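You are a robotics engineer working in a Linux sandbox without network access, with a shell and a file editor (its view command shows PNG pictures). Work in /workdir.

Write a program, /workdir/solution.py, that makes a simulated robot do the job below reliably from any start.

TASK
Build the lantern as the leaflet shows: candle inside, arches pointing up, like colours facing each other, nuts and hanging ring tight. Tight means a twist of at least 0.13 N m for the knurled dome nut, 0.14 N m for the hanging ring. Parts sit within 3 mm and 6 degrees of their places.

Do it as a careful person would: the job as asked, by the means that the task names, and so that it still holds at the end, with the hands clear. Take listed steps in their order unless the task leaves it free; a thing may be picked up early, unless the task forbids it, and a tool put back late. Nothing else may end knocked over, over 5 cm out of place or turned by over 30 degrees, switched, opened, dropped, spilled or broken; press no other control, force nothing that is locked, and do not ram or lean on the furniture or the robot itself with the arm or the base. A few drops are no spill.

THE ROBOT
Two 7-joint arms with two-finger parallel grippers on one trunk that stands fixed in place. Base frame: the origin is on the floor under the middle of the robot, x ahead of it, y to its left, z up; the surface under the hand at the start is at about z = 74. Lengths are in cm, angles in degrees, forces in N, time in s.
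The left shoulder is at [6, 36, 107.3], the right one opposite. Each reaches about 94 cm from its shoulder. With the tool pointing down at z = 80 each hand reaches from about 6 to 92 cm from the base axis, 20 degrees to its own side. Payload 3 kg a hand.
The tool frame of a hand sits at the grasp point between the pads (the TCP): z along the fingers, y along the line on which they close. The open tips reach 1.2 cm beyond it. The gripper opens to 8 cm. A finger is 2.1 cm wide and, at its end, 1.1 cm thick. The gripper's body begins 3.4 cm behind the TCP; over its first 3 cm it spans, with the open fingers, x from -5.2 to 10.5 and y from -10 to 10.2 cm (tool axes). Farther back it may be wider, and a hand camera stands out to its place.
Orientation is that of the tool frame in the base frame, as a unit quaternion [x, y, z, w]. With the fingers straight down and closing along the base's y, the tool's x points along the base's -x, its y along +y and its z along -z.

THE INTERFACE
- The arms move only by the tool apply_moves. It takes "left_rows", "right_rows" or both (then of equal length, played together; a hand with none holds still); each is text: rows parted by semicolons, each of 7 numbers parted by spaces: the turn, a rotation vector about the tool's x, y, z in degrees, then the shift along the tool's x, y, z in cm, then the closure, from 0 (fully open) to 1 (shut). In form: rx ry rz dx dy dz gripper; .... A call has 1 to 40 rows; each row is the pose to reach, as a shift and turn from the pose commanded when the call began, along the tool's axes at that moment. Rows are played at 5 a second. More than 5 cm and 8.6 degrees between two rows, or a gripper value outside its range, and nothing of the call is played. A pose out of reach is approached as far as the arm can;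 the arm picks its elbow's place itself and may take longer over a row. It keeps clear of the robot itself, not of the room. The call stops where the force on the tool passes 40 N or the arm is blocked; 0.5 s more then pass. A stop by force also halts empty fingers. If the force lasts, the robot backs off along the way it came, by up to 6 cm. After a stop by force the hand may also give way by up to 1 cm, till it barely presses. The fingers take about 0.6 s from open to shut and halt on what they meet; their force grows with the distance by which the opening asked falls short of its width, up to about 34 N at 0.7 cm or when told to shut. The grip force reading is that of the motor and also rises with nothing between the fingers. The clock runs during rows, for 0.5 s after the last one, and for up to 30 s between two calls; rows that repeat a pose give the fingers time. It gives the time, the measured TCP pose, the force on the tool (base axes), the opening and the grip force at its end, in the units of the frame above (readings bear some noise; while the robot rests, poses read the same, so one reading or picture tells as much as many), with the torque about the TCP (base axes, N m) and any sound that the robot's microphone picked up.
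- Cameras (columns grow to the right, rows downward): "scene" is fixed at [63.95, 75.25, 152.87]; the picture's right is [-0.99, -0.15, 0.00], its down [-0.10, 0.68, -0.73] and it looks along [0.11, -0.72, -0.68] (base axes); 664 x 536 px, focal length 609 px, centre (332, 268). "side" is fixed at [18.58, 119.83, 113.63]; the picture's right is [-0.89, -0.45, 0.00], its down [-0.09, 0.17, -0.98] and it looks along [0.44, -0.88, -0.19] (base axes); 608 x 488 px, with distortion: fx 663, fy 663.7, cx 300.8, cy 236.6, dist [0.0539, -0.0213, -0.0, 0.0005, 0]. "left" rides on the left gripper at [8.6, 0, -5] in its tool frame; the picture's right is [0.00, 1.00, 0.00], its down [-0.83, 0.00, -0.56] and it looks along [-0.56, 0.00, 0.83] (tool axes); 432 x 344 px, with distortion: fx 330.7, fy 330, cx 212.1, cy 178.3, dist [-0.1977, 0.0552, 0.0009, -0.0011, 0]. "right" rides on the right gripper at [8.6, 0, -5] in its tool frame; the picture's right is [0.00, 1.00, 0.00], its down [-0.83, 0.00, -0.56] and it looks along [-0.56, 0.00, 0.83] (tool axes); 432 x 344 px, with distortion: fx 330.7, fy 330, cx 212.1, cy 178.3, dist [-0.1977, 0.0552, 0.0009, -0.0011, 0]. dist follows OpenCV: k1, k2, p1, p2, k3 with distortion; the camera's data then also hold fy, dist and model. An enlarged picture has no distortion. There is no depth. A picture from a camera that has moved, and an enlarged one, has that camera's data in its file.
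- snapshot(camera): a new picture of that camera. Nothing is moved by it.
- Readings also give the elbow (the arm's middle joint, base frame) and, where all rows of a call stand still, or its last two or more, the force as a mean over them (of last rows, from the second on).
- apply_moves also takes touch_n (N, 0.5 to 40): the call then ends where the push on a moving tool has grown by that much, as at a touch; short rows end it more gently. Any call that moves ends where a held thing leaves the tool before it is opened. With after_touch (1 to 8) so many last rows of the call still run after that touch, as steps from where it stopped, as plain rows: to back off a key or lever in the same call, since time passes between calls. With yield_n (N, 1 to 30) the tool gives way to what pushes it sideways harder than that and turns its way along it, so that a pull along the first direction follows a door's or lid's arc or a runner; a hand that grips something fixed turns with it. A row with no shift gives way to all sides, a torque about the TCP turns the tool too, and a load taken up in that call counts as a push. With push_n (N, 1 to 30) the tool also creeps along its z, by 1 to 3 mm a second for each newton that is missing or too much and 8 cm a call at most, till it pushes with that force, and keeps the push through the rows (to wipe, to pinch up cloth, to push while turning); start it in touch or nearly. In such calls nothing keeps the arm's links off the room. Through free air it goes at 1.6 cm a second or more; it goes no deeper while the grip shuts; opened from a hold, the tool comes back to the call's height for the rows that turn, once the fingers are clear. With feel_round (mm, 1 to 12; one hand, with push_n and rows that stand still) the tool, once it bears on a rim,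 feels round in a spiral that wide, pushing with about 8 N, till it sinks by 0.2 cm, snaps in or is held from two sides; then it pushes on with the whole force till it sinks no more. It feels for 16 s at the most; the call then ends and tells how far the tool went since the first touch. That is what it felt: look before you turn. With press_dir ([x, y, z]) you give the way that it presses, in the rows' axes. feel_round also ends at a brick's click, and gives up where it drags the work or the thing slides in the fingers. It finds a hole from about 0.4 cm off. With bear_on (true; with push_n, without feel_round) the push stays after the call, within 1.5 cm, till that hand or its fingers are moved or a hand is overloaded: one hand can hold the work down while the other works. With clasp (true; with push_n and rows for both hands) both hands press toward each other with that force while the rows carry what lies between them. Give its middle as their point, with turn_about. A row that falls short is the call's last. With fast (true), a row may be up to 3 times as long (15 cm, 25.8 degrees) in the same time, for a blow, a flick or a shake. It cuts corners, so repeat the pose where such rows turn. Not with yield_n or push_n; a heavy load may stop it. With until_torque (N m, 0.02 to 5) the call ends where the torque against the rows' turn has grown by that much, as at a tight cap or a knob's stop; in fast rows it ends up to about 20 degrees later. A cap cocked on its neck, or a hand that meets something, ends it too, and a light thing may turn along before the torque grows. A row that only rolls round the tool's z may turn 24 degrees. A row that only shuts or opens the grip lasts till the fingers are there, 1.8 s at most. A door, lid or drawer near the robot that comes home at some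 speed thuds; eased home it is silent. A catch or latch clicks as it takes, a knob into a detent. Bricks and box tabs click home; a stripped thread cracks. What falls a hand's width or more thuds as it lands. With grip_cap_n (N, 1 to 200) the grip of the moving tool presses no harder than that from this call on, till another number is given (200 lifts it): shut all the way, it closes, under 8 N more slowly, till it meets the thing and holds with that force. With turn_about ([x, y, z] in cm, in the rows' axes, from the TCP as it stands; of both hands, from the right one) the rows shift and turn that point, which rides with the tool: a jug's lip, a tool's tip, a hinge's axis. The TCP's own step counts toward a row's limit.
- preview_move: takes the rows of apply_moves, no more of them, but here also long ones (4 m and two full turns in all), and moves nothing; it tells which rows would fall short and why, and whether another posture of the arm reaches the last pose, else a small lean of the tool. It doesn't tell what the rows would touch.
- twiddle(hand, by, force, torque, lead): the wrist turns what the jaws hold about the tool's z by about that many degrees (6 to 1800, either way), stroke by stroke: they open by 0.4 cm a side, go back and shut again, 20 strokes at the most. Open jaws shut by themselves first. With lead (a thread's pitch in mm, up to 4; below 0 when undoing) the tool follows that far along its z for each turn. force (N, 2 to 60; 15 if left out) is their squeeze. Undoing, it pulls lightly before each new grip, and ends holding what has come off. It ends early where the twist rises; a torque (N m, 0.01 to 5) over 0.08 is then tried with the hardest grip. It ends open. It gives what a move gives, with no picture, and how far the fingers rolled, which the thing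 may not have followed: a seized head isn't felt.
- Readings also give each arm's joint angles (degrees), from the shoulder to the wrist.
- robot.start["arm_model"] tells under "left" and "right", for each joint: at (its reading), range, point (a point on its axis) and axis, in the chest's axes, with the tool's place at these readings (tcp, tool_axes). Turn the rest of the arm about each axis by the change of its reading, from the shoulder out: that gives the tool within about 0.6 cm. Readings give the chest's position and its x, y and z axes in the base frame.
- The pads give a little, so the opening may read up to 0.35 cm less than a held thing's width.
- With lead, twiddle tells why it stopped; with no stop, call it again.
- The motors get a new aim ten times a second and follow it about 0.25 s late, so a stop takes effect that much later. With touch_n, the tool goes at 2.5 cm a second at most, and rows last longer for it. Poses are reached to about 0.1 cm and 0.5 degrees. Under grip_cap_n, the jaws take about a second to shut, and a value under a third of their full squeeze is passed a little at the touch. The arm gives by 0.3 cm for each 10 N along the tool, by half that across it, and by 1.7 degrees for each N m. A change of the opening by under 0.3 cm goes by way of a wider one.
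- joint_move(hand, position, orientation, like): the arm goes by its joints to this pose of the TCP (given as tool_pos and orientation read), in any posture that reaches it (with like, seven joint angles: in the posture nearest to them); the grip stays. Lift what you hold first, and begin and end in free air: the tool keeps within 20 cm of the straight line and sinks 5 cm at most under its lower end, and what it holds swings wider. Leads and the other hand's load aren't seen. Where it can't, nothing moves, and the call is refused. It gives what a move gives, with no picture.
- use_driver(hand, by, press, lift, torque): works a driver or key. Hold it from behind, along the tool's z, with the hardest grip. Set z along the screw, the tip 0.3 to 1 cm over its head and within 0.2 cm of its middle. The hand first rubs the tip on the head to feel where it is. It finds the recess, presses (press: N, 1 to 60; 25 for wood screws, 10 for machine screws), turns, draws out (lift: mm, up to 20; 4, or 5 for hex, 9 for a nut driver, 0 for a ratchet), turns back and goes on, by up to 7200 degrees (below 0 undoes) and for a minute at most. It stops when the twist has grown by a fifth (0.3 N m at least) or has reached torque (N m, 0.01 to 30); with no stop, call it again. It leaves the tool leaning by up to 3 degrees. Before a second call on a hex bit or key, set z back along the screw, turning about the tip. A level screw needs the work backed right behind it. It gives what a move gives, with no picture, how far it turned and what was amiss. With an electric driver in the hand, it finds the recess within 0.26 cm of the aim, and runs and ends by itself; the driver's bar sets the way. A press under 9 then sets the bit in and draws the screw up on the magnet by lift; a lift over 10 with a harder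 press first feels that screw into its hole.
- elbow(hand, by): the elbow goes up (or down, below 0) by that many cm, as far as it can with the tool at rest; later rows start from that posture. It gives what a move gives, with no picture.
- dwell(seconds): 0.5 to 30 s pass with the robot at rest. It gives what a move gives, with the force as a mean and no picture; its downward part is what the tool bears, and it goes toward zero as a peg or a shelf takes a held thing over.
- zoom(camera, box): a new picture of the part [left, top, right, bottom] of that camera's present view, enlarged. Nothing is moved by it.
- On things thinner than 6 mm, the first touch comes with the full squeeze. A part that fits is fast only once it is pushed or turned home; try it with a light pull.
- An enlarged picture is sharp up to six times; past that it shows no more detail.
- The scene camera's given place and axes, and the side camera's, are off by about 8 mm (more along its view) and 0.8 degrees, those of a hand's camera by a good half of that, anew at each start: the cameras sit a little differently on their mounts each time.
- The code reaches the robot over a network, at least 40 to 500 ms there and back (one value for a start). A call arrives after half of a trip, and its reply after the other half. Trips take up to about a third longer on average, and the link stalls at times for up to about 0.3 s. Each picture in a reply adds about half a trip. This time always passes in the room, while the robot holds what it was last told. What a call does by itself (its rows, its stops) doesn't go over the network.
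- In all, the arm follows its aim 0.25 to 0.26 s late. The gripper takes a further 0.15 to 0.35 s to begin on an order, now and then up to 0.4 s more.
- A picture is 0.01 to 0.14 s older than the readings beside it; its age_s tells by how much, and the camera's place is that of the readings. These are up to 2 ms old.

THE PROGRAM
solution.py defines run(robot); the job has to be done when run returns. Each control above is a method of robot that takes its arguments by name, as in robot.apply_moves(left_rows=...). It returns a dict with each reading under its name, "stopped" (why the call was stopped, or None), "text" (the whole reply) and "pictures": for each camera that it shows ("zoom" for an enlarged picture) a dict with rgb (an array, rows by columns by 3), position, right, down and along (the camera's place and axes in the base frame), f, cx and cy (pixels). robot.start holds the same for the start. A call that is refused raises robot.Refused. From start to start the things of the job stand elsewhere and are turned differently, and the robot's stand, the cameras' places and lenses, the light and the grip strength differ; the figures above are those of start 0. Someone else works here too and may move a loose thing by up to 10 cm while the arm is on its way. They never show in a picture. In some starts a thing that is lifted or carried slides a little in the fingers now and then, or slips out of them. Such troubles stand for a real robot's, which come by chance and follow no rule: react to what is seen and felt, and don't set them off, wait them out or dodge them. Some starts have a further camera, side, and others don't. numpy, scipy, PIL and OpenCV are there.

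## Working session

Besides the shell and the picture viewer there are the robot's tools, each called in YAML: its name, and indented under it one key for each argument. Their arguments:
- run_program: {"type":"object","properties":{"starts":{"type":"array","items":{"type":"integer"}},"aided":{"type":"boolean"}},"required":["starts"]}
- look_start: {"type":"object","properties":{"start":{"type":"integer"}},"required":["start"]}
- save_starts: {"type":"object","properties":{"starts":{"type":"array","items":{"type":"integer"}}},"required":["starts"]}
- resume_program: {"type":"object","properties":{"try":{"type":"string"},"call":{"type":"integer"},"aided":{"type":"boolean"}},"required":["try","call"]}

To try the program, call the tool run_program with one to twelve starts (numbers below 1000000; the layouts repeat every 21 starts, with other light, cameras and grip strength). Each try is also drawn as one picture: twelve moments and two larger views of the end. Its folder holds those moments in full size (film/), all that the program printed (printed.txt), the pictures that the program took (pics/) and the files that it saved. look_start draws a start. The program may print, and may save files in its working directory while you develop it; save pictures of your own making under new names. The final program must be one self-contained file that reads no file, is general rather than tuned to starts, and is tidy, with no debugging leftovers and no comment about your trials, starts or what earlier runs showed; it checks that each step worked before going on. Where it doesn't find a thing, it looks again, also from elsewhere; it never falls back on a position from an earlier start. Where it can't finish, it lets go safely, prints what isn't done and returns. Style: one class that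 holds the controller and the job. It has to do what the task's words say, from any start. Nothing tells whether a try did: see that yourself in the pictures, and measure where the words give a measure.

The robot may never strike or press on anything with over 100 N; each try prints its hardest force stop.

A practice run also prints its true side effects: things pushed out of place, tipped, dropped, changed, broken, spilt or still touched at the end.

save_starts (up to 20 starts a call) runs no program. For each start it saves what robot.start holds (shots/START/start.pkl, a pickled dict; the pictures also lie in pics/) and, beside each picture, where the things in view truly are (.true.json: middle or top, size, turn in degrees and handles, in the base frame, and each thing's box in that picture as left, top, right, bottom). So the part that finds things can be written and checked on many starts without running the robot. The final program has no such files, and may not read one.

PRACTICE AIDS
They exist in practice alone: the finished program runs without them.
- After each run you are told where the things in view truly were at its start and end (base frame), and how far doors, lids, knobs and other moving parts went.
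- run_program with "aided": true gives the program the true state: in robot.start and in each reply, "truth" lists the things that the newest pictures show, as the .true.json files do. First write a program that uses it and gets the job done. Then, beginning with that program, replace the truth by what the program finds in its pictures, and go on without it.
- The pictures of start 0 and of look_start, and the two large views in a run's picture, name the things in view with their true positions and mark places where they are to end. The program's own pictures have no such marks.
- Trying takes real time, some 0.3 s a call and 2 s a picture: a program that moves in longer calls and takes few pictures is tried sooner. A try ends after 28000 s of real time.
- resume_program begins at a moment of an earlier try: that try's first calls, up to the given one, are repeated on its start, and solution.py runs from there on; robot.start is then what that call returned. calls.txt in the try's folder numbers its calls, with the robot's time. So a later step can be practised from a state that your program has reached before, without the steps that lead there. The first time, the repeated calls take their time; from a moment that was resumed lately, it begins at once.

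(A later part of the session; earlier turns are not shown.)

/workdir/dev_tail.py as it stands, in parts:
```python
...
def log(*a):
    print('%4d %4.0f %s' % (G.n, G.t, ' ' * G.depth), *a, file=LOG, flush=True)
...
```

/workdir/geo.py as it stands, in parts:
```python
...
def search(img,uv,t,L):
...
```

View /workdir/runs/026_start1/film.png

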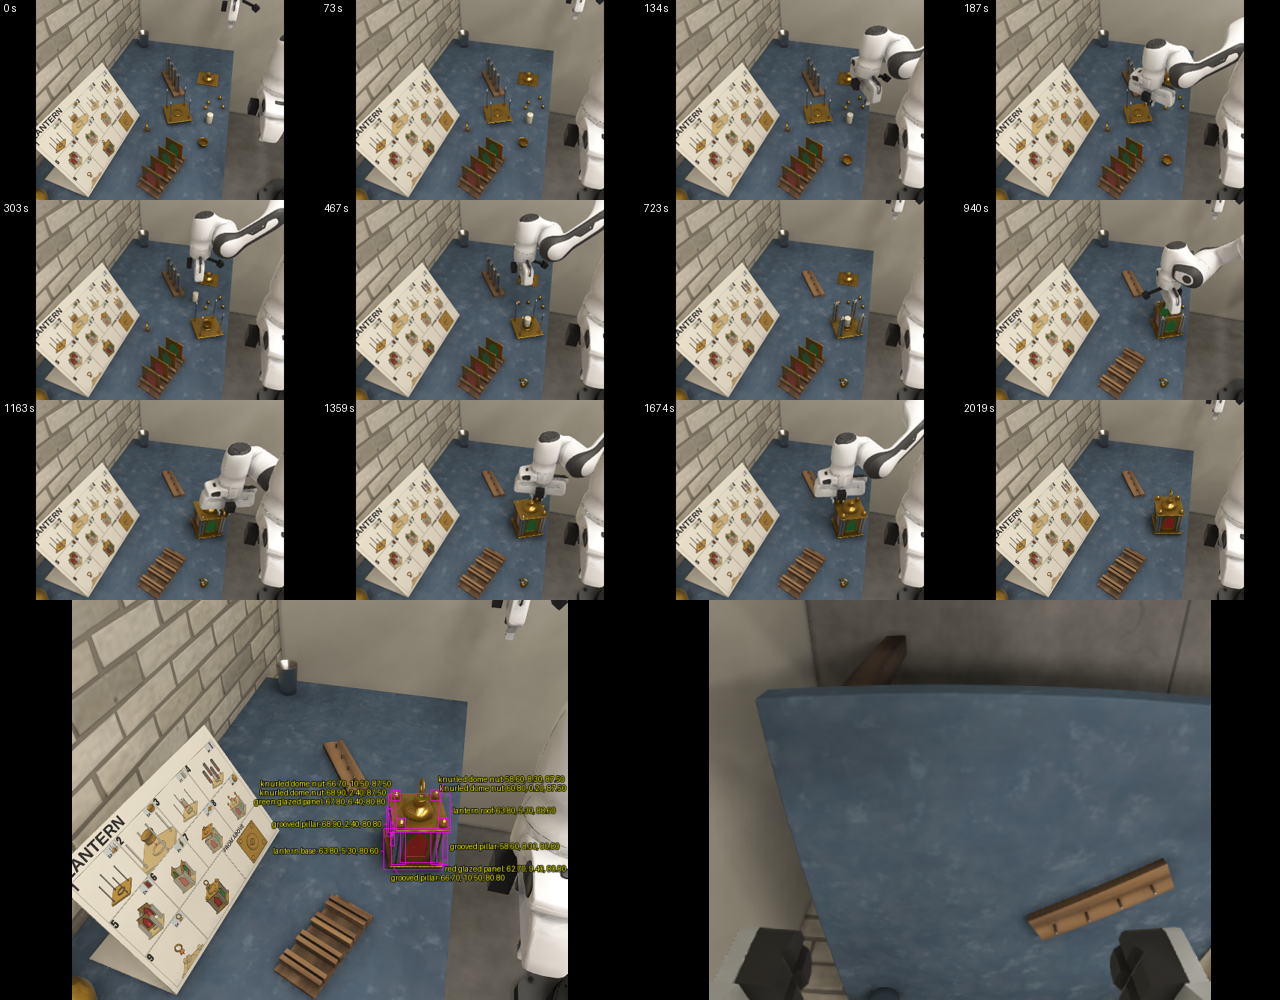

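```bash
cd /workdir; for s in 5 9 14; do echo == $s; awk '/fit_ring/{n++} n>=1' runs/026_start$s/log.txt | sed 's/stopped in row/ROW/; s/(right hand): //; s/(left hand): //;s/; the commanded.*//; s/| None None None//; s/the torque grew by the amount asked/TQ/; s/the force on the tool changed by as much as was asked/TOUCH/' | awk '!/turn True/ || f {print} /TQ/{f=1} /turn True/ && !f {c++} END{print c}' | cut -c1-175 | grep -v "turn False" ; done; grep -l -i "crack\|sound" runs/026*/log.txt
```

```text
== 5
 846 1982  fit_ring right
 851 1994     ~ base [ 64.5   -3.76  74.11 -21.1 ] moved [-0.01  0.    0.05] seen 0.77 true d=[ 0.   -0.04] z=74.0 dyaw=0 tilt=0
 855 2001      ~ ring [77.07 10.09 74.05 47.58] moved [-0.02  0.14  0.47] seen 0.89 
 855 2001      located ring [77.07 10.09 74.   47.58  0.    0.  ] 
 855 2001     grip l ring view
 863 2019      gripped True [  77.06   10.12   77.55 -132.35   -0.09    0.21] w 0.53 28.5 offset [  0.    0.   -3.5 180.   -0.   -0. ]
 866 2025    ~ held ring [  0.01   0.    -3.66 180.     0.1   -0.  ] moved [-0.01  0.   -0.11  0.01 -0.  ] seen 0.80 
 873 2034    hover tool [ 64.49  -3.76  94.76 -21.1   -0.09   0.04] foot miss [-0.02  0.06  0.56] [-0.07  0.34]
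 874 2037   . l [64.43 -3.72 94.56] F [-2.3, 1.7, -2.1] T -0.01 w 0.53 {'touch_n': 2.5} ROW 15 TOUCH
 875 2039  truth None
 900 2156   . l [64.5  -3.74 94.11] F [0.7, -0.8, 0.1] T -0.06 w 0.58 {'until_torque': 0.1, 'grip_cap_n': 12} ROW 4 TQ
 901 2160   turn True [  64.35   -3.69   94.09 -168.86] w 0.68 13.8 F [-1.2, 0.7, 3.1] T 0.3  | [64.4, -3.6, 80.6] 107.0
 902 2163   turn True [64.43 -3.72 93.99 11.25] w 4.85 0.1 F [0.2, 0.5, -0.8] T 0.0  | [64.4, -3.6, 80.6] 107.0
 903 2165  try 0.14 0 2
 904 2167   . l [64.44 -3.71 94.01] F [0.2, 0.9, 0.2] T 0.03 w 0.51 {'until_torque': 0.14} ROW 4 TQ
 907 2171  try 0.18 0 2
 908 2176   turn True [ 64.46  -3.72  94.01 -22.37] w 0.54 28.4 F [-0.2, -0.7, 0.4] T 0.23  | [64.4, -3.7, 80.6] 69.0
 911 2180  try 0.18 10 2
 912 2182   . l [64.55 -3.76 94.02] F [0.3, -0.5, 1.5] T 0.08 w 0.53 {'until_torque': 0.18, 'push_n': 10} ROW 4 TQ
 915 2187  try 0.22 10 2
 916 2193   turn True [ 64.56  -3.8   93.89 -53.49] w 0.56 27.8 F [-0.5, 0.5, 9.9] T 0.44  | [64.5, -3.7, 80.6] 38.0
 919 2198  try 0.22 10 6
 920 2200   turn True [ 64.46  -3.64  93.47 -83.68] w 0.56 28.0 F [-0.6, 0.9, 13.8] T 0.39  | [64.5, -3.7, 80.6] 8.0
 923 2204  try 0.28 12 2
 924 2210   turn True [  64.37   -3.78   92.9  -113.67] w 0.58 27.6 F [1.1, 0.7, 13.7] T 0.58  | [64.4, -3.9, 80.6] -21.0
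 927 2215  undo 0.14
 928 2221   turn True [ 64.35  -3.64  92.43 -94.62] w 1.45 28.0 F [-3.2, 2.2, 10.2] T -0.01  | [64.4, -3.8, 80.6] -22.0
 931 2226  undo 0.18
 932 2230   . l [64.34 -3.69 92.35] F [-0.2, -0.5, 0.3] T 0.01 w 1.5 {'until_torque': 0.18, 'push_n': 10} ROW 11 TQ
 935 2234  final
 936 2240   . l [64.48 -3.8  92.89] F [0.4, -0.7, 0.5] T 0.18 w 0.58 {'until_torque': 0.22, 'push_n': 10} ROW 18 TQ
 936 2240  truth None {'name': 'lantern roof', 'centre': [64.4, -4.0, 88.6], 'size': [11.2, 11.2, 5.0], 'yaw': 62.0, 'tilt': 0, 'foot_top_z': [86.1, 91.1]} {'name': 'knurled d
 942 2249    ~ base [ 64.42  -4.    74.08 -27.89] moved [-0.08 -0.24 -6.78] seen 0.76 true d=[-0.02  0.  ] z=74.0 dyaw=-0 tilt=0
 942 2249   ~ ring [  64.35   -4.12   90.21 -118.58] moved [-0.07 -0.12  6.62] seen 0.60 
 942 2249  == step 18 done True cpu 3
24
== 9
 790 1644  fit_ring right
 795 1655     ~ base [66.26  3.54 74.13 49.65] moved [-0.01 -0.03  0.07] seen 0.76 true d=[ 0.04 -0.04] z=74.0 dyaw=-1 tilt=0
 799 1662      ~ ring [62.92 23.89 74.08  9.34] moved [-0.07 -0.07 -0.37] seen 0.91 
 799 1662      located ring [62.92 23.89 74.    9.34  0.    0.  ] 
 799 1662     grip l ring view
 811 1683      gripped True [62.96 23.9  77.52  9.52 -0.02  0.23] w 0.53 26.9 offset [-0.   0.  -3.5  0.  -0.  -0. ]
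 814 1690    ~ held ring [-0.05  0.   -3.52  0.   -0.01 -0.01] moved [-0.    0.   -0.    0.01 -0.01] seen 0.79 
 821 1697    hover tool [  66.23    3.5    94.62 -130.35   -0.     -0.01] foot miss [0.06 0.02 0.51] [-0.15  0.07]
 822 1701   . l [66.26  3.41 94.63] F [0.1, 0.5, 0.2] T 0.0 w 0.53 {'touch_n': 2.5} ROW 16 TOUCH
 822 1701   feel_way_in l
 823 1707    . l [66.23  3.48 94.5 ] F [4.2, -1.0, -0.7] T -0.01 w 0.53 {'push_n': 5, 'feel_round': 3} the left tool went since the first touch: [-0.02, 0.01, 0.0] ROW 3 it sa
 823 1707   !! start_thread the ring does not find its thread
 824 1708  fit_ring left
 828 1714    ~ base [65.84  3.76 74.15 49.56] moved [-0.42  0.22 -0.08] seen 0.76 true d=[ 0.06 -0.06] z=74.0 dyaw=-1 tilt=0
 830 1718    ~ held ring [-0.05  0.01 -3.66  0.   -0.01 -0.01] moved [ 0.    0.   -0.13  0.01 -0.  ] seen 0.82 
 837 1725    hover tool [  65.81    3.72   94.76 -130.44    0.     -0.01] foot miss [-0.09  0.02  0.47] [-0.    0.01]
 838 1729   . l [65.83  3.69 94.5 ] F [0.3, -1.8, -0.1] T -0.02 w 0.53 {'touch_n': 2.5} ROW 17 TOUCH
 839 1731  truth None
 864 1844   . l [65.83  3.85 93.97] F [0.6, -0.2, 0.1] T -0.04 w 0.55 {'until_torque': 0.1, 'grip_cap_n': 12} ROW 13 TQ
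 865 1847   turn True [65.97  3.72 93.99 65.76] w 4.85 0.2 F [0.5, 0.4, 0.0] T -0.03  | [65.8, 3.7, 80.6] -131.0
 866 1850   . l [65.92  3.73 93.96] F [1.2, -0.4, -0.2] T -0.14 w 0.57 {'until_torque': 0.1, 'grip_cap_n': 12} ROW 3 TQ
 867 1852  try 0.14 0 2
 868 1857   turn True [65.76  3.67 93.94 33.72] w 0.53 26.8 F [-1.5, 0.1, 1.3] T 0.22  | [65.8, 3.6, 80.6] -145.0
 871 1861  try 0.18 0 2
 872 1866   turn True [65.87  3.75 93.95  3.55] w 0.53 26.8 F [-0.6, 1.4, 0.6] T 0.25  | [65.9, 3.7, 80.6] -176.0
 875 1870  try 0.18 10 2
 876 1871   . l [65.92  3.74 93.95] F [1.4, -0.3, 0.1] T -0.06 w 0.5 {'until_torque': 0.18, 'push_n': 10} ROW 3 TQ
 879 1876  try 0.22 10 2
 880 1881   turn True [ 65.95   3.69  93.84 -25.77] w 0.56 27.2 F [-1.4, 2.0, 10.3] T 0.51  | [66.0, 3.6, 80.6] 156.0
 883 1886  try 0.22 10 6
 884 1889   turn True [ 65.9    3.72  93.14 -56.31] w 0.56 26.8 F [-0.9, -1.5, 10.8] T 0.41  | [66.0, 3.5, 80.6] 125.0
 887 1894  try 0.28 12 2
 888 1897   turn True [ 65.82   3.7   92.88 -86.03] w 0.65 27.4 F [-0.9, -1.1, 15.2] T 0.4  | [65.8, 3.3, 80.6] 98.0
 891 1901  undo 0.14
 892 1906   turn True [ 65.64   3.65  92.36 -67.16] w 1.45 27.0 F [-4.7, 0.8, 9.9] T 0.01  | [65.8, 3.3, 80.6] 96.0
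 895 1911  undo 0.18
 896 1913   . l [65.63  3.7  92.38] F [-5.0, 1.1, -0.5] T 0.05 w 1.46 {'until_torque': 0.18, 'push_n': 10} ROW 5 TQ
 899 1917  final
 900 1924   . l [66.17  3.66 92.9 ] F [-0.1, 0.8, 1.6] T 0.07 w 0.56 {'until_torque': 0.22, 'push_n': 10} ROW 23 TQ
 900 1924  truth None {'name': 'lantern roof', 'centre': [66.1, 3.2, 88.6], 'size': [11.2, 11.2, 5.0], 'yaw': 168.0, 'tilt': 0, 'foot_top_z': [86.1, 91.1]} {'name': 'knurled d
 906 1932    ~ base [65.7   3.44 73.93 68.78] moved [-0.14 -0.32 19.22] seen 0.34 true d=[ 0.3  -0.14] z=74.0 dyaw=8 tilt=0
 906 1932    !! measure_lantern the base is not where it was
 906 1932   hunt l base
 912 1943    ~ recognised base [66.    3.2  74.07 77.64  0.    0.  ] true d=[-0.   0.1] z=74.0 dyaw=-1 tilt=0 {'name': 'lantern base', 'centre': [66.0, 3.3, 80.6], 'size': [11
 912 1943  == step 18 done True cpu 8
24
== 14
1934 4316  fit_ring right
1939 4330     ~ base [62.58  5.34 74.11 -9.78] moved [0.   0.05 0.1 ] seen 0.85 true d=[ 0.12 -0.04] z=74.0 dyaw=-0 tilt=0
1943 4337      ~ ring [ 78.95  16.11  74.06 184.71] moved [-0.11  0.06  0.89] seen 0.79 
1943 4337      located ring [ 78.95  16.11  74.   184.71   0.     0.  ] 
1943 4337     grip l ring view
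1954 4358      gripped True [78.99 16.09 77.51  4.81  0.1   0.35] w 0.48 38.3 offset [ -0.    0.   -3.5 180.   -0.   -0. ]
1957 4362    ~ held ring [ -0.04  -0.    -3.57 180.    -0.12  -0.  ] moved [-0.   -0.   -0.06  0.   -0.  ] seen 0.75 
1964 4371    hover tool [62.61  5.33 94.67 -9.78  0.12 -0.02] foot miss [ 0.06 -0.04  0.43] [0.12 0.11]
1965 4374   . l [62.63  5.3  94.49] F [-0.6, 1.8, -0.9] T 0.01 w 0.48 {'touch_n': 2.5} ROW 14 TOUCH
1966 4376  truth None
1991 4501   . l [62.62  5.27 93.99] F [0.7, 0.2, -0.6] T -0.04 w 0.57 {'until_torque': 0.1, 'grip_cap_n': 12} ROW 4 TQ
1992 4506   turn True [  62.67    5.15   94.   -163.32] w 0.8 12.7 F [-1.6, 0.2, 3.2] T 0.26  | [62.7, 5.2, 80.6] 114.0
1993 4509   turn True [62.58  5.27 93.89 16.8 ] w 4.8 0.0 F [-0.3, 0.3, -0.8] T -0.03  | [62.7, 5.2, 80.6] 114.0
1994 4511  try 0.14 0 2
1995 4516   . l [62.6   5.3  93.91] F [-0.4, 0.1, 0.4] T -0.04 w 0.52 {'until_torque': 0.14} ROW 11 TQ
1998 4520  try 0.18 0 2
1999 4526   turn True [ 62.64   5.31  93.9  -30.16] w 0.52 38.6 F [0.3, -0.3, 0.6] T 0.26  | [62.7, 5.2, 80.6] 61.0
2002 4530  try 0.18 10 2
2003 4532   . l [62.62  5.33 93.9 ] F [-0.4, -0.9, 0.9] T -0.11 w 0.52 {'until_torque': 0.18, 'push_n': 10} ROW 3 TQ
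2006 4536  try 0.22 10 2
2007 4540   turn True [ 62.59   5.18  93.79 -59.75] w 0.54 38.2 F [0.6, -1.4, 10.2] T 0.48  | [62.8, 4.9, 80.6] 32.0
2010 4545  try 0.22 10 6
2011 4547   . l [62.57  5.31 93.28] F [2.4, -0.1, 0.6] T -0.11 w 0.54 {'until_torque': 0.22, 'push_n': 10} ROW 3 TQ
2014 4551  try 0.28 12 2
2015 4555   turn True [ 62.67   5.26  93.25 -91.13] w 0.55 37.7 F [-1.5, -1.0, 11.7] T 0.37  | [62.6, 4.7, 80.6] 1.0
2018 4560  undo 0.14
2019 4561   . l [62.65  5.29 92.89] F [0.7, -0.9, 0.3] T 0.08 w 0.55 {'until_torque': 0.14, 'push_n': 10} ROW 3 TQ
2022 4565  undo 0.18
2023 4572   turn True [ 62.48   5.25  93.21 -72.18] w 0.54 38.1 F [-6.0, 1.1, 9.2] T -0.18  | [62.6, 4.6, 80.6] 0.0
2026 4577  final
2027 4584   turn True [  62.93    5.43   92.92 -120.67] w 0.55 37.8 F [-0.6, -0.3, 9.9] T 0.43  | [62.6, 4.9, 80.6] -29.0
2027 4584  truth None {'name': 'lantern roof', 'centre': [62.6, 4.8, 88.6], 'size': [11.2, 11.2, 5.0], 'yaw': -29.0, 'tilt': 0, 'foot_top_z': [86.1, 91.1]} {'name': 'knurled d
2033 4594    ~ base [ 62.53   4.87  74.06 -28.89] moved [ -0.05  -0.46 -19.11] seen 0.69 true d=[0.07 0.03] z=74.0 dyaw=-0 tilt=0
2033 4594   ~ ring [  62.58    4.83   90.33 -118.63] moved [ 0.05 -0.05 21.15] seen 0.84 
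2033 4594  == step 18 done True cpu 3
24
```

```bash
cd /workdir; python3 - <<'E'
import re
for s in (1,5,9,14):
    L=open('runs/026_start%d/log.txt'%s).read().split('fit_nut')[1:]
    for part in L:
        part=part.split('fit_ring')[0]
        rows=[]
        for l in part.split('\n'):
            m=re.search(r'turn (True|False) \[.*? (-?[\d.]+) *\] w ([\d.]+) ([\d.-]+) F .* T (\S+) \| \[.*?\] (\S+) \[(\S+), .*\| \[.*\] (\S+)',l)
            if m: rows.append((m[1][0],float(m[2]),float(m[3]),float(m[4]),float(m[5]),(float(m[6])-float(m[8]))%360,m[7]))
        if len(rows)<22: print(s,'short',len(rows)); continue
        d=lambda a,b:(a-b+180)%360-180
        print(s,'light',[int(d(rows[k][5],rows[k-1][5])) for k in range(18,22)],'hard',' '.join('%s%d(%d,%.2f)'%(r[0] if r[2]<2 else 'o',d(r[5],rows[21][5]),r[1]-rows[22][1],r[4]) for r in rows[22:]),'grip',rows[-1][3])
E
```

```text
1 light [-100, -96, -90, -65] hard o0(0,-0.02) F-23(-48,0.05) o-22(0,0.00) F-29(-10,0.04) o-29(0,0.00) F-30(-14,0.14) grip 31.0
1 light [-99, -100, -101, -55] hard o0(0,-0.02) F-9(-8,0.00) o-9(0,-0.01) F-15(-15,-0.04) o-15(0,-0.03) F-16(-18,0.03) grip 31.2
1 light [-97, -98, -99, -50] hard o0(0,-0.02) F-21(-47,-0.02) o-21(0,-0.03) F-29(-59,0.09) o-29(0,0.02) F-29(-13,0.11) grip 30.7
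1 light [-99, -100, -101, -45] hard o0(0,-0.03) F-9(-8,-0.03) o-9(0,0.00) T-15(-70,-0.01) o-15(0,-0.01) F-15(-6,0.05) grip 31.0
5 light [-101, -98, -93, -59] hard o0(0,-0.01) F-16(-32,0.06) o-16(0,0.02) T-24(-69,0.00) o-24(0,0.00) T-26(-69,0.01) grip 28.1
5 light [-101, -100, -97, -72] hard o0(0,0.00) F-25(-55,-0.03) o-25(0,-0.03) T-27(-70,0.03) o-27(0,-0.02) T-27(-70,0.16) grip 28.3
5 light [-101, -98, -98, -58] hard o0(0,0.00) F-21(-48,-0.05) o-21(0,-0.01) T-29(-70,0.04) o-29(0,-0.02) T-29(-70,0.06) grip 27.8
5 light [-92, -95, -97, -82] hard o1(0,-0.03) F-21(-23,-0.05) o-21(0,0.00) T-28(-70,-0.03) o-28(0,0.01) T-28(-70,-0.02) grip 27.8
9 light [-100, -100, -100, -33] hard o0(0,-0.02) F-19(-48,0.00) o-19(0,-0.02) T-20(-70,0.11) o-20(0,-0.02) T-20(-70,0.08) grip 26.8
9 light [-92, -93, -97, -58] hard o0(0,-0.01) F-21(-47,0.01) o-21(0,0.01) T-25(-69,0.10) o-25(0,0.00) T-26(-69,0.09) grip 27.0
9 light [-98, -100, -100, -50] hard o0(0,-0.02) F-19(-16,0.01) o-19(0,-0.01) T-23(-70,0.13) o-24(0,-0.02) T-24(-70,0.09) grip 27.7
9 light [-99, -100, -101, -50] hard o0(0,0.01) F-13(-13,-0.03) o-13(0,0.00) T-17(-70,0.06) o-17(0,-0.03) T-18(-70,0.17) grip 27.2
14 light [-99, -97, -100, -66] hard o0(0,-0.05) F-19(-17,-0.08) o-18(0,-0.01) F-23(-14,-0.07) o-24(0,0.03) F-25(-15,-0.13) grip 37.5
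14 light [-100, -101, -99, -39] hard o0(0,-0.04) F-19(-16,-0.03) o-19(0,0.00) F-21(-14,0.00) o-21(0,0.02) F-21(-15,-0.16) grip 38.2
14 light [-98, -100, -100, -93] hard o0(0,-0.01) F-25(-23,-0.09) o-25(0,0.02) F-33(-24,-0.15) o-30(0,-0.02) F-38(-29,-0.10) grip 37.3
14 light [-99, -97, -100, -49] hard o0(0,-0.01) F-5(-11,-0.05) o-4(0,-0.01) F-18(-36,-0.13) o-18(0,-0.01) F-24(-3,0.14) grip 38.1
```

```bash
cd /workdir; for s in 5 9 14; do echo == $s; grep -n '!!\|== step' runs/026_start$s/log.txt | cut -c1-110 | tr '\n' ';' | sed 's/  */ /g'; echo; done; grep -c joints runs/026*/log.txt; grep -h joints runs/026*/log.txt | awk '{print $4,$5}' | tr -d '[,' | sort -k1,1 -k2,2n | awk '{a[$1]=a[$1]" "int($2)} END{for(k in a) print k, substr(a[k],1,40), "...", substr(a[k],length(a[k])-60)}'
```

```text
== 5
4: 24 53 == step 1 done True cpu 11;31: 106 228 == step 2 done True cpu 20;52: 159 332 == step 3 done True cpu 11;81: 216 477 == step 4 done True cpu 17;99: 252 540 == step 5 done True cpu 3;116: 284 596 == step 6 done True cpu 2;133: 310 645 == step 7 done True cpu 2;150: 338 697 == step 8 done True cpu 2;175: 374 766 == step 9 done True cpu 3;200: 409 829 !! confirm the panel is not in its place;222: 456 950 == step 10 done True cpu 37;236: 474 988 !! rise the panel slipped out of the fingers;264: 519 1099 !! confirm the panel is not in its place;267: 527 1120 == step 11 done True cpu 41;289: 562 1188 == step 12 done True cpu 3;306: 598 1252 == step 13 done True cpu 3;346: 656 1433 == step 14 done True cpu 3;386: 718 1614 == step 15 done True cpu 2;426: 781 1796 == step 16 done True cpu 3;466: 846 1982 == step 17 done True cpu 3;530: 942 2249 == step 18 done True cpu 3;
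== 9
14: 24 59 == step 1 done True cpu 20;63: 137 274 == step 2 done True cpu 19;75: 171 327 == step 3 done True cpu 4;86: 195 379 == step 4 done True cpu 6;104: 235 446 == step 5 done True cpu 4;132: 268 500 == step 6 done True cpu 3;149: 304 557 == step 7 done True cpu 2;166: 338 612 == step 8 done True cpu 2;191: 378 681 == step 9 done True cpu 3;210: 413 735 == step 10 done True cpu 2;219: 428 758 !! rise the panel slipped out of the fingers;241: 476 838 == step 11 done True cpu 9;258: 506 891 == step 12 done True cpu 2;275: 546 956 == step 13 done True cpu 3;315: 613 1134 == step 14 done True cpu 3;355: 669 1304 == step 15 done True cpu 3;395: 723 1468 == step 16 done True cpu 2;435: 790 1644 == step 17 done True cpu 3;447: 823 1707 !! start_thread the ring does not find its thread;506: 906 1932 !! measure_lantern the base is not where it was;509: 912 1943 == step 18 done True cpu 8;
== 14
25: 24 56 == step 1 done True cpu 36;62: 136 312 == step 2 done True cpu 22;75: 178 385 == step 3 done True cpu 5;185: 443 986 !! make_handy the small parts cannot be laid out;193: 459 1019 !! rise the nut slipped out of the fingers;305: 734 1626 !! make_handy the small parts cannot be laid out;358: 860 1898 !! rise the nut slipped out of the fingers;470:1137 2500 !! make_handy the small parts cannot be laid out;551:1337 2931 !! hover the nut slipped out of the fingers;555:1345 2947 == step 4 done True cpu 244;573:1383 3014 == step 5 done True cpu 2;590:1416 3073 == step 6 done True cpu 2;607:1453 3136 == step 7 done True cpu 2;627:1483 3196 == step 8 done True cpu 2;652:1520 3263 == step 9 done True cpu 2;671:1553 3322 == step 10 done True cpu 2;689:1588 3381 == step 11 done True cpu 2;712:1626 3446 !! confirm the panel is not in its place;715:1632 3458 == step 12 done True cpu 7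;735:1674 3551 == step 13 done True cpu 3;780:1740 3754 == step 14 done True cpu 3;822:1807 3940 == step 15 done True cpu 3;864:1870 4124 == step 16 done True cpu 3;908:1934 4316 == step 17 done True cpu 3;972:2033 4594 == step 18 done True cpu 3;
runs/026_start1/log.txt:11
runs/026_start14/log.txt:1
runs/026_start5/log.txt:0
runs/026_start9/log.txt:24
left  70 72 109 125 ...  70 72 109 125
right  71 71 71 71 71 71 71 72 72 72 72 72 73  ... 2 73 73 73 73 73 73 73 73 74 74 74 74 77 79 79 79 79 80 82 83
```

```bash
cd /workdir; for f in runs/02[1-6]*/log.txt; do echo $f $(grep "gripped True" $f | sed 's/.* w [0-9.]* \([0-9.]*\) offset.*/\1/' | sort -n | tail -2 | head -1); done; sed -n '76,192p' runs/026_start14/log.txt | grep -v "^ *[0-9]* *[0-9]* *~\|\. [lr] \[" | cut -c1-170 | head -64
```

```text
runs/021_start13/log.txt
runs/021_start3/log.txt
runs/022_start10/log.txt
runs/022_start13/log.txt
runs/022_start3/log.txt
runs/022_start8/log.txt
runs/023_start0/log.txt
runs/024_start0/log.txt 34.4
runs/024_start10/log.txt 30.4
runs/024_start20/log.txt 28.4
runs/024_start3/log.txt 22.5
runs/025_start0/log.txt 33.9
runs/025_start10/log.txt 29.9
runs/025_start20/log.txt 27.9
runs/025_start7/log.txt
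runs/026_start1/log.txt 31.4
runs/026_start14/log.txt 38.6
runs/026_start5/log.txt 28.5
runs/026_start9/log.txt 27.5
 178  385  make_handy r
 178  385   relocate r ring [62.95  5.09 74.    2.8   0.    0.  ]
 183  402      located ring [ 85.42  12.71  74.   114.46   0.     0.  ] 
 183  402     grip l ring view
 193  422      gripped True [ 85.44  12.73  77.15 -35.67  11.67  -7.98] w 0.53 38.2 offset [ -0.77   0.    -3.1  150.   -14.    -0.  ]
 194  424    set_aside l [[ 71.   -10.    74.   -61.93   0.     0.  ] [79.  16.  74.   4.2  0.   0. ] [79.   18.   74.    8.81  0.    0.  ] [ 71.   -10.    74.   -61.93  
 196  433      hover tool [79.01 16.   77.15  4.2  14.09  1.04] foot miss [0.09 0.05 1.07] [0.23 0.11]
 199  439      let go ring [ 79.07  16.05  74.02 183.82   0.23   0.11]
 199  439   relocate l nut [62.95  5.09 74.    2.8   0.    0.  ]
 204  454      located nut [62.45 -9.02 74.    0.    0.    0.  ] true d=[ 0.05 -0.08] z=74.0 dyaw=-119 tilt=0
 204  454     grip r nut view
 218  479      gripped True [62.39 -9.1  75.48 75.05  0.02  0.16] w 1.65 38.0 offset [  0.    -0.    -1.45 -75.    -0.    -0.  ]
 219  481    set_aside r [[ 63.   -12.    74.   -89.84   0.     0.  ] [ 63.   -12.    74.   -89.84   0.     0.  ] [ 65.   -12.    74.   -83.17   0.     0.  ] [ 67.   -10.
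 221  489      hover tool [ 62.98 -12.09  75.48  75.21   0.04   0.16] foot miss [0.03 0.01 1.12] [-0.37  0.46]
 224  496      let go nut [ 63.01 -12.04  73.99   0.    -0.46   0.39]
 224  496   relocate r nut [62.95  5.09 74.    2.8   0.    0.  ]
 228  506      located nut [80.48 -0.88 74.    0.    0.    0.  ] true d=[ 0.12 -0.02] z=74.0 dyaw=-81 tilt=0
 228  506     grip r nut view
 240  527      gripped True [ 80.47  -0.86  75.62 180.23  14.14  -0.2 ] w 1.65 37.9 offset [   0.4     0.     -1.59 -180.     14.     -0.  ]
 241  529    set_aside r [[ 75.    -4.    74.   -37.04   0.     0.  ] [ 75.    -4.    74.   -37.04   0.     0.  ] [ 75.    -6.    74.   -42.63   0.     0.  ] [ 75.    -8.
 244  544      hover tool [ 75.    -4.01  75.62 -66.81  -5.57  12.99] foot miss [ 0.07 -0.02  1.21] [0.14 0.07]
 247  552      let go nut [  74.94   -3.93   73.98 -247.15    0.14    0.07]
 247  552   relocate r nut [62.95  5.09 74.    2.8   0.    0.  ]
 251  564      located nut [ 78.21 -15.1   74.     0.     0.     0.  ] true d=[0.09 0.  ] z=74.0 dyaw=-111 tilt=0
 251  564     grip r nut view
 263  586      gripped True [ 78.15 -15.1   75.6    0.12  14.01  -0.22] w 1.64 38.4 offset [ -0.4    0.    -1.59   0.   -14.    -0.  ]
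 264  587    set_aside r [[ 75.   -12.    74.   -54.82   0.     0.  ] [ 75.   -12.    74.   -54.82   0.     0.  ] [ 73.   -14.    74.   -62.24   0.     0.  ] [ 73.   -16.
 266  596      hover tool [ 74.94 -12.02  75.6   20.3   13.14   4.86] foot miss [-0.17  0.08  1.2 ] [ 0.27 -0.25]
 269  602      let go nut [ 74.94 -11.98  74.    20.14   0.29  -0.35]
 269  602   relocate r nut [62.95  5.09 74.    2.8   0.    0.  ]
 273  611      located nut [  74.85   -3.84   74.   -247.15    0.      0.  ] true d=[ 0.05 -0.06] z=74.0 dyaw=-81 tilt=0
 273  611     grip r nut view
 287  635      gripped True [ 74.86  -3.86  75.46 112.84  -0.1    0.06] w 1.66 37.8 offset [  -0.      0.     -1.45 -360.     -0.     -0.  ]
 288  637    set_aside r [[ 75.    -4.    74.   -37.04   0.     0.  ] [ 75.    -4.    74.   -37.04   0.     0.  ] [ 75.    -6.    74.   -42.63   0.     0.  ] [ 73.    -6.
 290  645      hover tool [ 75.01  -4.02  75.46 112.95  -0.04   0.09] foot miss [ 0.05 -0.01  1.25] [-0.06 -0.02]
 293  652      let go nut [  75.09   -4.06   73.97 -246.58   -0.06   -0.02]
 293  652   relocate r nut [62.95  5.09 74.    2.8   0.    0.  ]
 297  662      located nut [  75.02   -4.05   74.   -246.58    0.      0.  ] true d=[ 0.08 -0.05] z=74.0 dyaw=-80 tilt=0
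 297  662     grip r nut view
 307  681      gripped True [ 75.05  -3.94  75.33 113.26  -0.13   0.22] w 1.67 38.3 offset [   0.      0.     -1.45 -360.     -0.     -0.  ]
 308  683    set_aside r [[ 75.    -4.    74.   -37.04   0.     0.  ] [ 75.    -4.    74.   -37.04   0.     0.  ] [ 75.    -6.    74.   -42.63   0.     0.  ] [ 73.    -6.
 310  691      hover tool [ 74.96  -3.91  75.33 112.8   -0.1    0.23] foot miss [0.06 0.22 1.2 ] [-0.03 -0.01]
 313  698      let go nut [  74.93   -3.86   74.   -247.15   -0.03   -0.01]
 313  698   relocate r nut [62.95  5.09 74.    2.8   0.    0.  ]
 317  708      located nut [  74.88   -3.83   74.   -247.15    0.      0.  ] true d=[ 0.12 -0.07] z=74.0 dyaw=-81 tilt=0
 317  708     grip r nut view
 331  732      gripped True [ 74.92  -3.79  75.49 112.59  -0.1    0.06] w 1.67 37.7 offset [   0.      0.     -1.45 -360.     -0.     -0.  ]
 332  734    set_aside r [[ 75.    -4.    74.   -37.04   0.     0.  ] [ 75.    -4.    74.   -37.04   0.     0.  ] [ 75.    -6.    74.   -42.63   0.     0.  ] [ 73.    -6.
 334  742      hover tool [ 74.99  -3.98  75.49 112.7   -0.04   0.09] foot miss [-0.03  0.11  1.38] [-0.06 -0.02]
 337  749      let go nut [  75.02   -4.     74.   -247.15   -0.06   -0.02]
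 337  749   relocate r nut [62.95  5.09 74.    2.8   0.    0.  ]
 341  759      located nut [  74.96   -4.06   74.   -247.15    0.      0.  ] true d=[ 0.14 -0.04] z=74.0 dyaw=-81 tilt=0
 341  759     grip r nut view
 355  783      gripped True [ 74.91  -4.03  75.45 112.84   0.06   0.1 ] w 1.69 38.5 offset [   0.      0.     -1.45 -360.     -0.     -0.  ]
 356  785    set_aside r [[ 75.    -4.    74.   -37.04   0.     0.  ] [ 75.    -4.    74.   -37.04   0.     0.  ] [ 75.    -6.    74.   -42.63   0.     0.  ] [ 73.    -6.
 358  792      hover tool [ 74.98  -3.96  75.45 112.95  -0.02   0.06] foot miss [-0.05  0.02  1.03] [0.09 0.04]
 361  799      let go nut [  75.01   -4.08   74.01 -247.15    0.09    0.04]
 361  799   relocate r nut [62.95  5.09 74.    2.8   0.    0.  ]
 365  809      located nut [  74.93   -4.11   74.   -247.15    0.      0.  ] true d=[0.07 0.01] z=74.0 dyaw=-81 tilt=0
 365  809     grip r nut view
 371  824      gripped True [ 74.94  -4.13  75.51 113.    -0.25   0.03] w 1.67 38.1 offset [   0.      0.     -1.45 -360.     -0.     -0.  ]
 372  826    set_aside r [[ 75.    -4.    74.   -37.04   0.     0.  ] [ 75.    -4.    74.   -37.04   0.     0.  ] [ 75.    -6.    74.   -42.63   0.     0.  ] [ 73.    -6.
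 374  833      hover tool [ 75.01  -4.02  75.51 113.11  -0.05   0.12] foot miss [0.05 0.24 1.26] [-0.2  -0.09]
 377  840      let go nut [  75.07   -3.91   74.01 -247.15   -0.2    -0.09]
```

```bash
cd /workdir; f(){ sed 's/stopped in row/ROW/; s/(right hand): //; s/(left hand): //;s/; the commanded.*//; s/the force on the tool changed by as much as was asked/TOUCH/' | grep -v "~ pillar" | cut -c1-200; }; sed -n '176,267p' runs/026_start5/log.txt | f
```

```text
 374  766  fit_panel l True
 376  771      ~ panel rack [ 69.83  33.13  74.   -25.89] moved [-0.01  0.01 -0.08] seen 0.84 
 376  771      ~ panel [ 66.69  26.64  74.8  -25.62] moved [ 0.   -0.01  0.27] seen 0.94 true d=[0.01 0.06] z=74.8 dyaw=-0 tilt=0
 376  771      ~ panel [ 68.83  31.    74.8  -25.78] moved [0.04 0.03 0.12] seen 0.94 true d=[-0.03  0.  ] z=74.8 dyaw=-0 tilt=0
 376  771      ~ panel [ 72.96  39.6   74.8  -25.78] moved [-0.02 -0.01  0.12] seen 1.00 true d=[-0.06  0.  ] z=74.8 dyaw=-0 tilt=0
 376  771      holder [False, False, True]
 376  771      grip l panel view
 390  792       gripped True [ 72.88  39.63  83.82 -25.77  -0.27  -0.17] w 0.26 27.8 offset [ 0.  0. -9.  0. -0. -0.]
 393  798     ~ held panel [ 0.11 -0.   -9.08  0.    0.21  0.01] moved [-0.   -0.   -0.06  0.03  0.01] seen 0.84 true d=[-0.01  0.09] z=89.0 dyaw=-0 tilt=0
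 396  802     hover tool [  68.41   -5.16   84.68 -109.05    0.06    0.2 ] foot miss [ 0.01 -0.01 10.98] [-0.15 -0.27]
 399  814    . l [68.41 -5.11 84.63] F [-0.1, 0.1, -0.3] T 0.02 w 0.26 {'touch_n': 3.5} ROW 9 TOUCH
 401  816     let go panel [  68.37   -5.21   75.55 -108.96   -0.05   -0.2 ]
 405  822      ~ base [ 64.42  -3.86  73.97 -19.38] moved [-0.01 -0.01 -0.1 ] seen 0.88 true d=[-0.02  0.06] z=74.0 dyaw=0 tilt=0
 405  822     ~ panel [68.23 -5.63 75.58 71.32] moved [-0.15 -0.38  0.7 ] seen 0.76 true d=[0.17 0.43] z=75.6 dyaw=-0 tilt=0
 409  829      ~ base [ 64.42  -3.87  73.96 -19.38] moved [-0.   -0.01 -0.  ] seen 0.89 true d=[-0.02  0.07] z=74.0 dyaw=0 tilt=0
 409  829     ~ panel [68.22 -5.63 75.61 71.18] moved [-0.17 -0.37  0.56] seen 0.83 true d=[0.18 0.43] z=75.6 dyaw=-0 tilt=0
 409  829     !! confirm the panel is not in its place
 409  829   hunt l panel
 417  850    ~ recognised panel [ 68.24  -4.86  75.58 250.83  -0.78   2.03] true d=[ 0.09 -0.15] z=75.6 dyaw=0 tilt=0 {'name': 'red glazed panel', 'centre': [68.4, -5.2, 80.8], 'size': [7.3, 0.3, 10.4
 417  850  fit_panel r True
 422  892       located panel [ 68.38  -5.17  75.57 250.67   0.     0.  ] true d=[ 0.02 -0.03] z=75.6 dyaw=0 tilt=0
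 422  892      grip r panel view
 433  910       gripped True [68.36 -5.2  84.57 70.62  0.39 -0.15] w 0.28 28.7 offset [  0.   0.  -9. 180.  -0.  -0.]
 438  917     ~ base [ 64.41  -3.83  73.96 -19.37] moved [-0.01  0.04  0.01] seen 0.89 true d=[-0.01  0.03] z=74.0 dyaw=0 tilt=0
 440  922     ~ held panel [  0.01  -0.    -9.54 180.     0.12   0.01] moved [-0.02 -0.   -0.54  0.11  0.01] seen 0.96 true d=[ 0.02 -0.06] z=88.4 dyaw=0 tilt=1
 447  930     hover tool [68.37 -5.19 85.14 70.6  -0.03 -0.12] foot miss [-0.06 -0.04 11.02] [ 0.16 -0.07]
 450  942    . r [68.44 -5.22 85.16] F [-0.2, -0.1, 0.5] T -0.05 w 0.25 {'touch_n': 3.5} ROW 9 TOUCH
 452  944     let go panel [ 68.47  -5.21  75.62 250.78   0.19   0.09]
 456  950      ~ base [ 64.42  -3.8   73.96 -19.41] moved [ 0.01  0.02 -0.04] seen 0.91 true d=[-0.02  0.  ] z=74.0 dyaw=0 tilt=0
 456  950     ~ panel [68.5  -4.97 75.53 70.68] moved [0.11 0.23 0.09] seen 0.85 true d=[-0.1  -0.33] z=75.6 dyaw=0 tilt=0
 456  950  == step 10 done True cpu 37
 456  950  fit_panel r False
 461  964      ~ base [ 64.43  -3.82  73.99 -19.33] moved [ 0.01 -0.02  0.08] seen 0.91 true d=[-0.03  0.02] z=74.0 dyaw=0 tilt=0
 463  969      ~ panel rack [ 69.88  33.09  74.   -26.42] moved [ 0.05 -0.04 -0.53] seen 0.84 
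 463  969      ~ panel [ 66.71  26.59  74.8  -26.73] moved [ 0.03 -0.05 -0.31] seen 1.00 true d=[-0.01  0.01] z=74.8 dyaw=1 tilt=0
 463  969      ~ panel [ 68.77  30.88  74.8  -26.25] moved [-0.04 -0.06  0.17] seen 1.00 true d=[-0.07  0.12] z=74.8 dyaw=0 tilt=0
 463  969      holder [False, False]
 463  969      grip l panel view
 473  985       gripped True [ 66.73  26.6   83.76 -26.82   0.33  -0.08] w 0.26 27.8 offset [ 0.  0. -9. -0. -0. -0.]
 474  988       . l [66.57 26.58 97.92] F [-0.1, 0.3, 0.5] T 0.01 w 0.0 {} ROW 5 the held thing left the tool
 474  988       !! rise the panel slipped out of the fingers
 475  989   hunt l panel
 481 1001    ~ recognised panel [ 66.    26.81  74.86 334.25   1.57   2.27] true d=[-0.06  0.09] z=74.8 dyaw=-0 tilt=4 {'name': 'green glazed panel', 'centre': [65.8, 26.7, 80.0], 'size': [7.3, 0.3, 1
 481 1001  fit_panel l False
 485 1038       located panel [ 65.99  26.99  74.79 334.33   1.87   3.24] true d=[-0.02  0.  ] z=74.8 dyaw=-0 tilt=4
 485 1038      grip l panel view
 496 1055       gripped True [ 65.67  26.44  84.5  -25.68   1.57   3.29] w 0.24 27.8 offset [  0.    0.   -9.7 360.   -0.    0. ]
 501 1064     ~ base [ 64.43  -3.86  73.98 -19.42] moved [ 0.01 -0.04 -0.09] seen 0.87 true d=[-0.03  0.06] z=74.0 dyaw=0 tilt=0
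 503 1069     ~ held panel [  0.01  -0.    -9.74 360.     0.07   0.  ] moved [ 0.01 -0.   -0.04  0.07  0.  ] seen 0.77 true d=[ 0.   -0.03] z=89.0 dyaw=1 tilt=0
 506 1073     hover tool [ 63.04  -7.81  85.34 -19.62  -0.07   0.02] foot miss [-0.03 -0.   10.96] [ 0.07 -0.02]
 509 1084    . l [62.95 -7.79 85.31] F [0.4, -0.9, 0.0] T -0.01 w 0.24 {'touch_n': 3.5} ROW 7 TOUCH
 511 1087     let go panel [ 62.96  -7.79  75.57 340.55   0.07  -0.02]
 515 1092      ~ base [ 64.42  -3.86  73.97 -19.46] moved [-0.02 -0.   -0.04] seen 0.90 true d=[-0.02  0.06] z=74.0 dyaw=0 tilt=0
 515 1092     ~ panel [ 63.33  -7.95  75.59 340.3 ] moved [ 0.31 -0.13 -0.24] seen 0.89 true d=[-0.43  0.15] z=75.6 dyaw=1 tilt=0
 519 1099      ~ base [ 64.42  -3.86  74.   -19.5 ] moved [ 0.   -0.   -0.05] seen 0.90 true d=[-0.02  0.06] z=74.0 dyaw=1 tilt=0
 519 1099     ~ panel [ 63.36  -7.95  75.61 340.37] moved [ 0.34 -0.13 -0.13] seen 0.88 true d=[-0.46  0.15] z=75.6 dyaw=1 tilt=0
 519 1099     !! confirm the panel is not in its place
 519 1099   hunt l panel
 527 1120    ~ recognised panel [ 63.07  -7.82  75.58 340.52   0.     0.  ] true d=[-0.17  0.02] z=75.6 dyaw=0 tilt=0 {'name': 'green glazed panel', 'centre': [62.9, -7.8, 80.8], 'size': [7.3, 0.3, 10
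 527 1120  == step 11 done True cpu 41
```

```bash
cd /workdir; f(){ sed 's/stopped in row/ROW/; s/(right hand): //; s/(left hand): //;s/; the commanded.*//; s/the force on the tool changed by as much as was asked/TOUCH/' | grep -v "~ pillar" | cut -c1-200; }; sed -n '211,241p' runs/026_start9/log.txt | f; echo; sed -n '690,715p' runs/026_start14/log.txt | f; ls runs/026_start5 runs/026_start14 | grep -v state | tr '\n' ' '
```

```text
 413  735  fit_panel l False
 415  738      ~ panel rack [77.46 28.66 74.    8.56] moved [ 0.02  0.02 -0.2 ] seen 0.77 
 415  738      ~ panel [78.54 21.55 74.8   8.67] moved [0.   0.   0.11] seen 1.00 true d=[-0.04 -0.05] z=74.8 dyaw=0 tilt=0
 415  738      ~ panel [77.8  26.27 74.8   8.74] moved [-0.02 -0.02  0.18] seen 0.97 true d=[0.   0.03] z=74.8 dyaw=0 tilt=0
 415  738      holder [False, False]
 415  738      grip l panel view
 427  756       gripped True [78.54 21.56 83.83  8.26 -0.01  0.11] w 0.28 26.2 offset [ 0.  0. -9. -0. -0. -0.]
 428  758       . l [78.61 21.64 97.94] F [-0.1, -0.1, 0.3] T 0.0 w 0.0 {} ROW 5 the held thing left the tool
 428  758       !! rise the panel slipped out of the fingers
 429  759   hunt l panel
 435  770    ~ recognised panel [77.95 21.47 74.84  8.84  0.    0.  ] true d=[0.05 0.03] z=74.8 dyaw=0 tilt=0 {'name': 'green glazed panel', 'centre': [78.0, 21.5, 80.0], 'size': [7.3, 0.3, 10.4], 'ya
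 435  770  fit_panel l False
 439  781      ~ base [66.39  3.61 74.03 52.71] moved [0.02 0.01 0.06] seen 0.90 true d=[ 0.01 -0.01] z=74.0 dyaw=0 tilt=0
 443  787       located panel [77.99 21.44 74.79  8.36  0.    0.  ] true d=[0.01 0.06] z=74.8 dyaw=1 tilt=0
 443  787      grip l panel view
 457  806       gripped True [77.97 21.35 83.79  8.49 -0.   -0.  ] w 0.26 26.8 offset [ 0. -0. -9. -0. -0. -0.]
 460  812     ~ held panel [ 0.05 -0.   -9.04  0.   -0.05 -0.  ] moved [ 0.02 -0.   -0.04 -0.05 -0.  ] seen 0.82 true d=[0.02 0.08] z=89.0 dyaw=0 tilt=0
 467  820     hover tool [  63.09    6.22   84.64 -127.41   -0.03   -0.04] foot miss [-0.06 -0.06 11.06] [-0.02  0.15]
 470  831    . l [62.99  6.17 84.6 ] F [0.1, 0.0, 0.5] T -0.02 w 0.26 {'touch_n': 3.5} ROW 8 TOUCH
 472  833     let go panel [  62.95    6.15   75.56 -127.18   -0.02    0.15]
 476  838      ~ base [66.37  3.6  74.01 52.8 ] moved [-0.02 -0.01  0.09] seen 0.89 true d=[0.03 0.  ] z=74.0 dyaw=0 tilt=0
 476  838     ~ panel [ 63.02   6.21  75.63 232.9 ] moved [-0.    0.07  0.11] seen 0.86 true d=[-0.02 -0.01] z=75.6 dyaw=0 tilt=0
 476  838  == step 11 done True cpu 9

1588 3381  fit_panel l False
1590 3385      ~ panel rack [ 69.48  28.97  74.   -19.84] moved [0.25 0.38 0.03] seen 0.52 
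1590 3385      ~ panel [ 68.42  26.36  74.8  -19.83] moved [-0.24 -0.36  0.01] seen 1.00 true d=[-0.02 -0.06] z=74.8 dyaw=-0 tilt=0
1590 3385      holder [False]
1590 3385      grip l panel view
1603 3406       gripped True [ 68.46  26.32  83.86 -19.92  -0.25  -0.07] w 0.24 38.3 offset [ 0.  0. -9. -0. -0. -0.]
1606 3410     ~ held panel [ 0.   -0.   -9.83  0.    0.19  0.03] moved [ 0.02 -0.   -0.77 -0.02  0.03] seen 0.82 true d=[0.08 0.04] z=88.3 dyaw=0 tilt=0
1613 3419     hover tool [63.12  1.1  85.43  1.57 -0.19 -0.03] foot miss [ 0.07 -0.   11.05] [-0.15 -0.2 ]
1616 3430    . l [63.15  1.22 85.36] F [-1.3, -1.2, 0.2] T 0.04 w 0.24 {'touch_n': 3.5} ROW 8 TOUCH
1618 3433     let go panel [63.11  1.16 75.53  1.6  -0.04 -0.32]
1622 3439      ~ base [62.91  5.29 73.98  1.67] moved [-0.01 -0.    0.08] seen 0.83 true d=[ 0.09 -0.09] z=74.0 dyaw=0 tilt=0
1622 3439     ~ panel [ 63.5    1.21  75.63 361.69] moved [0.47 0.12 0.02] seen 0.89 true d=[-0.4  -0.11] z=75.6 dyaw=0 tilt=0
1626 3446      ~ base [62.92  5.29 73.98  1.61] moved [ 0.02 -0.   -0.06] seen 0.85 true d=[ 0.08 -0.09] z=74.0 dyaw=0 tilt=0
1626 3446     ~ panel [ 63.52   1.2   75.63 361.72] moved [0.48 0.11 0.11] seen 0.92 true d=[-0.42 -0.1 ] z=75.6 dyaw=0 tilt=0
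1626 3446     !! confirm the panel is not in its place
1626 3446   hunt l panel
1632 3458    ~ recognised panel [ 63.11   1.16  75.6  361.85   0.     0.  ] true d=[-0.01 -0.06] z=75.6 dyaw=0 tilt=0 {'name': 'green glazed panel', 'centre': [63.1, 1.1, 80.8], 'size': [7.3, 0.3, 10.
1632 3458  == step 12 done True cpu 7
runs/026_start14: calls.txt film film.png k0466_huntnut.pkl k0867_huntnut.pkl k1345_huntnut.pkl k1370_heldpillar.pkl k1632_huntpanel.pkl k1674_roof.pkl k1740_nut.pkl k1807_nut.pkl k1870_nut.pkl k1934_nut.pkl k2033_ring.pkl log.txt o0466_huntnut.jpg o0867_huntnut.jpg o1345_huntnut.jpg o1370_heldpillar.jpg o1590_panelrack.jpg o1632_huntpanel.jpg o1674_roof.jpg o1740_nut.jpg o1807_nut.jpg o1870_nut.jpg o1934_nut.jpg o2033_ring.jpg pics printed.txt solution.py  runs/026_start5: calls.txt film film.png k0088_heldcup.pkl k0141_heldcandle.pkl k0417_huntpanel.pkl k0481_huntpanel.pkl k0485_locpanel.pkl k0527_huntpanel.pkl k0598_roof.pkl k0656_nut.pkl k0718_nut.pkl k0781_nut.pkl k0846_nut.pkl k0942_ring.pkl log.txt o0088_heldcup.jpg o0141_heldcandle.jpg o0417_huntpanel.jpg o0481_huntpanel.jpg o0485_locpanel.jpg o0527_huntpanel.jpg o0598_roof.jpg o0656_nut.jpg o0718_nut.jpg o0781_nut.jpg o0846_nut.jpg o0942_ring.jpg pics printed.txt solution.py 
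```

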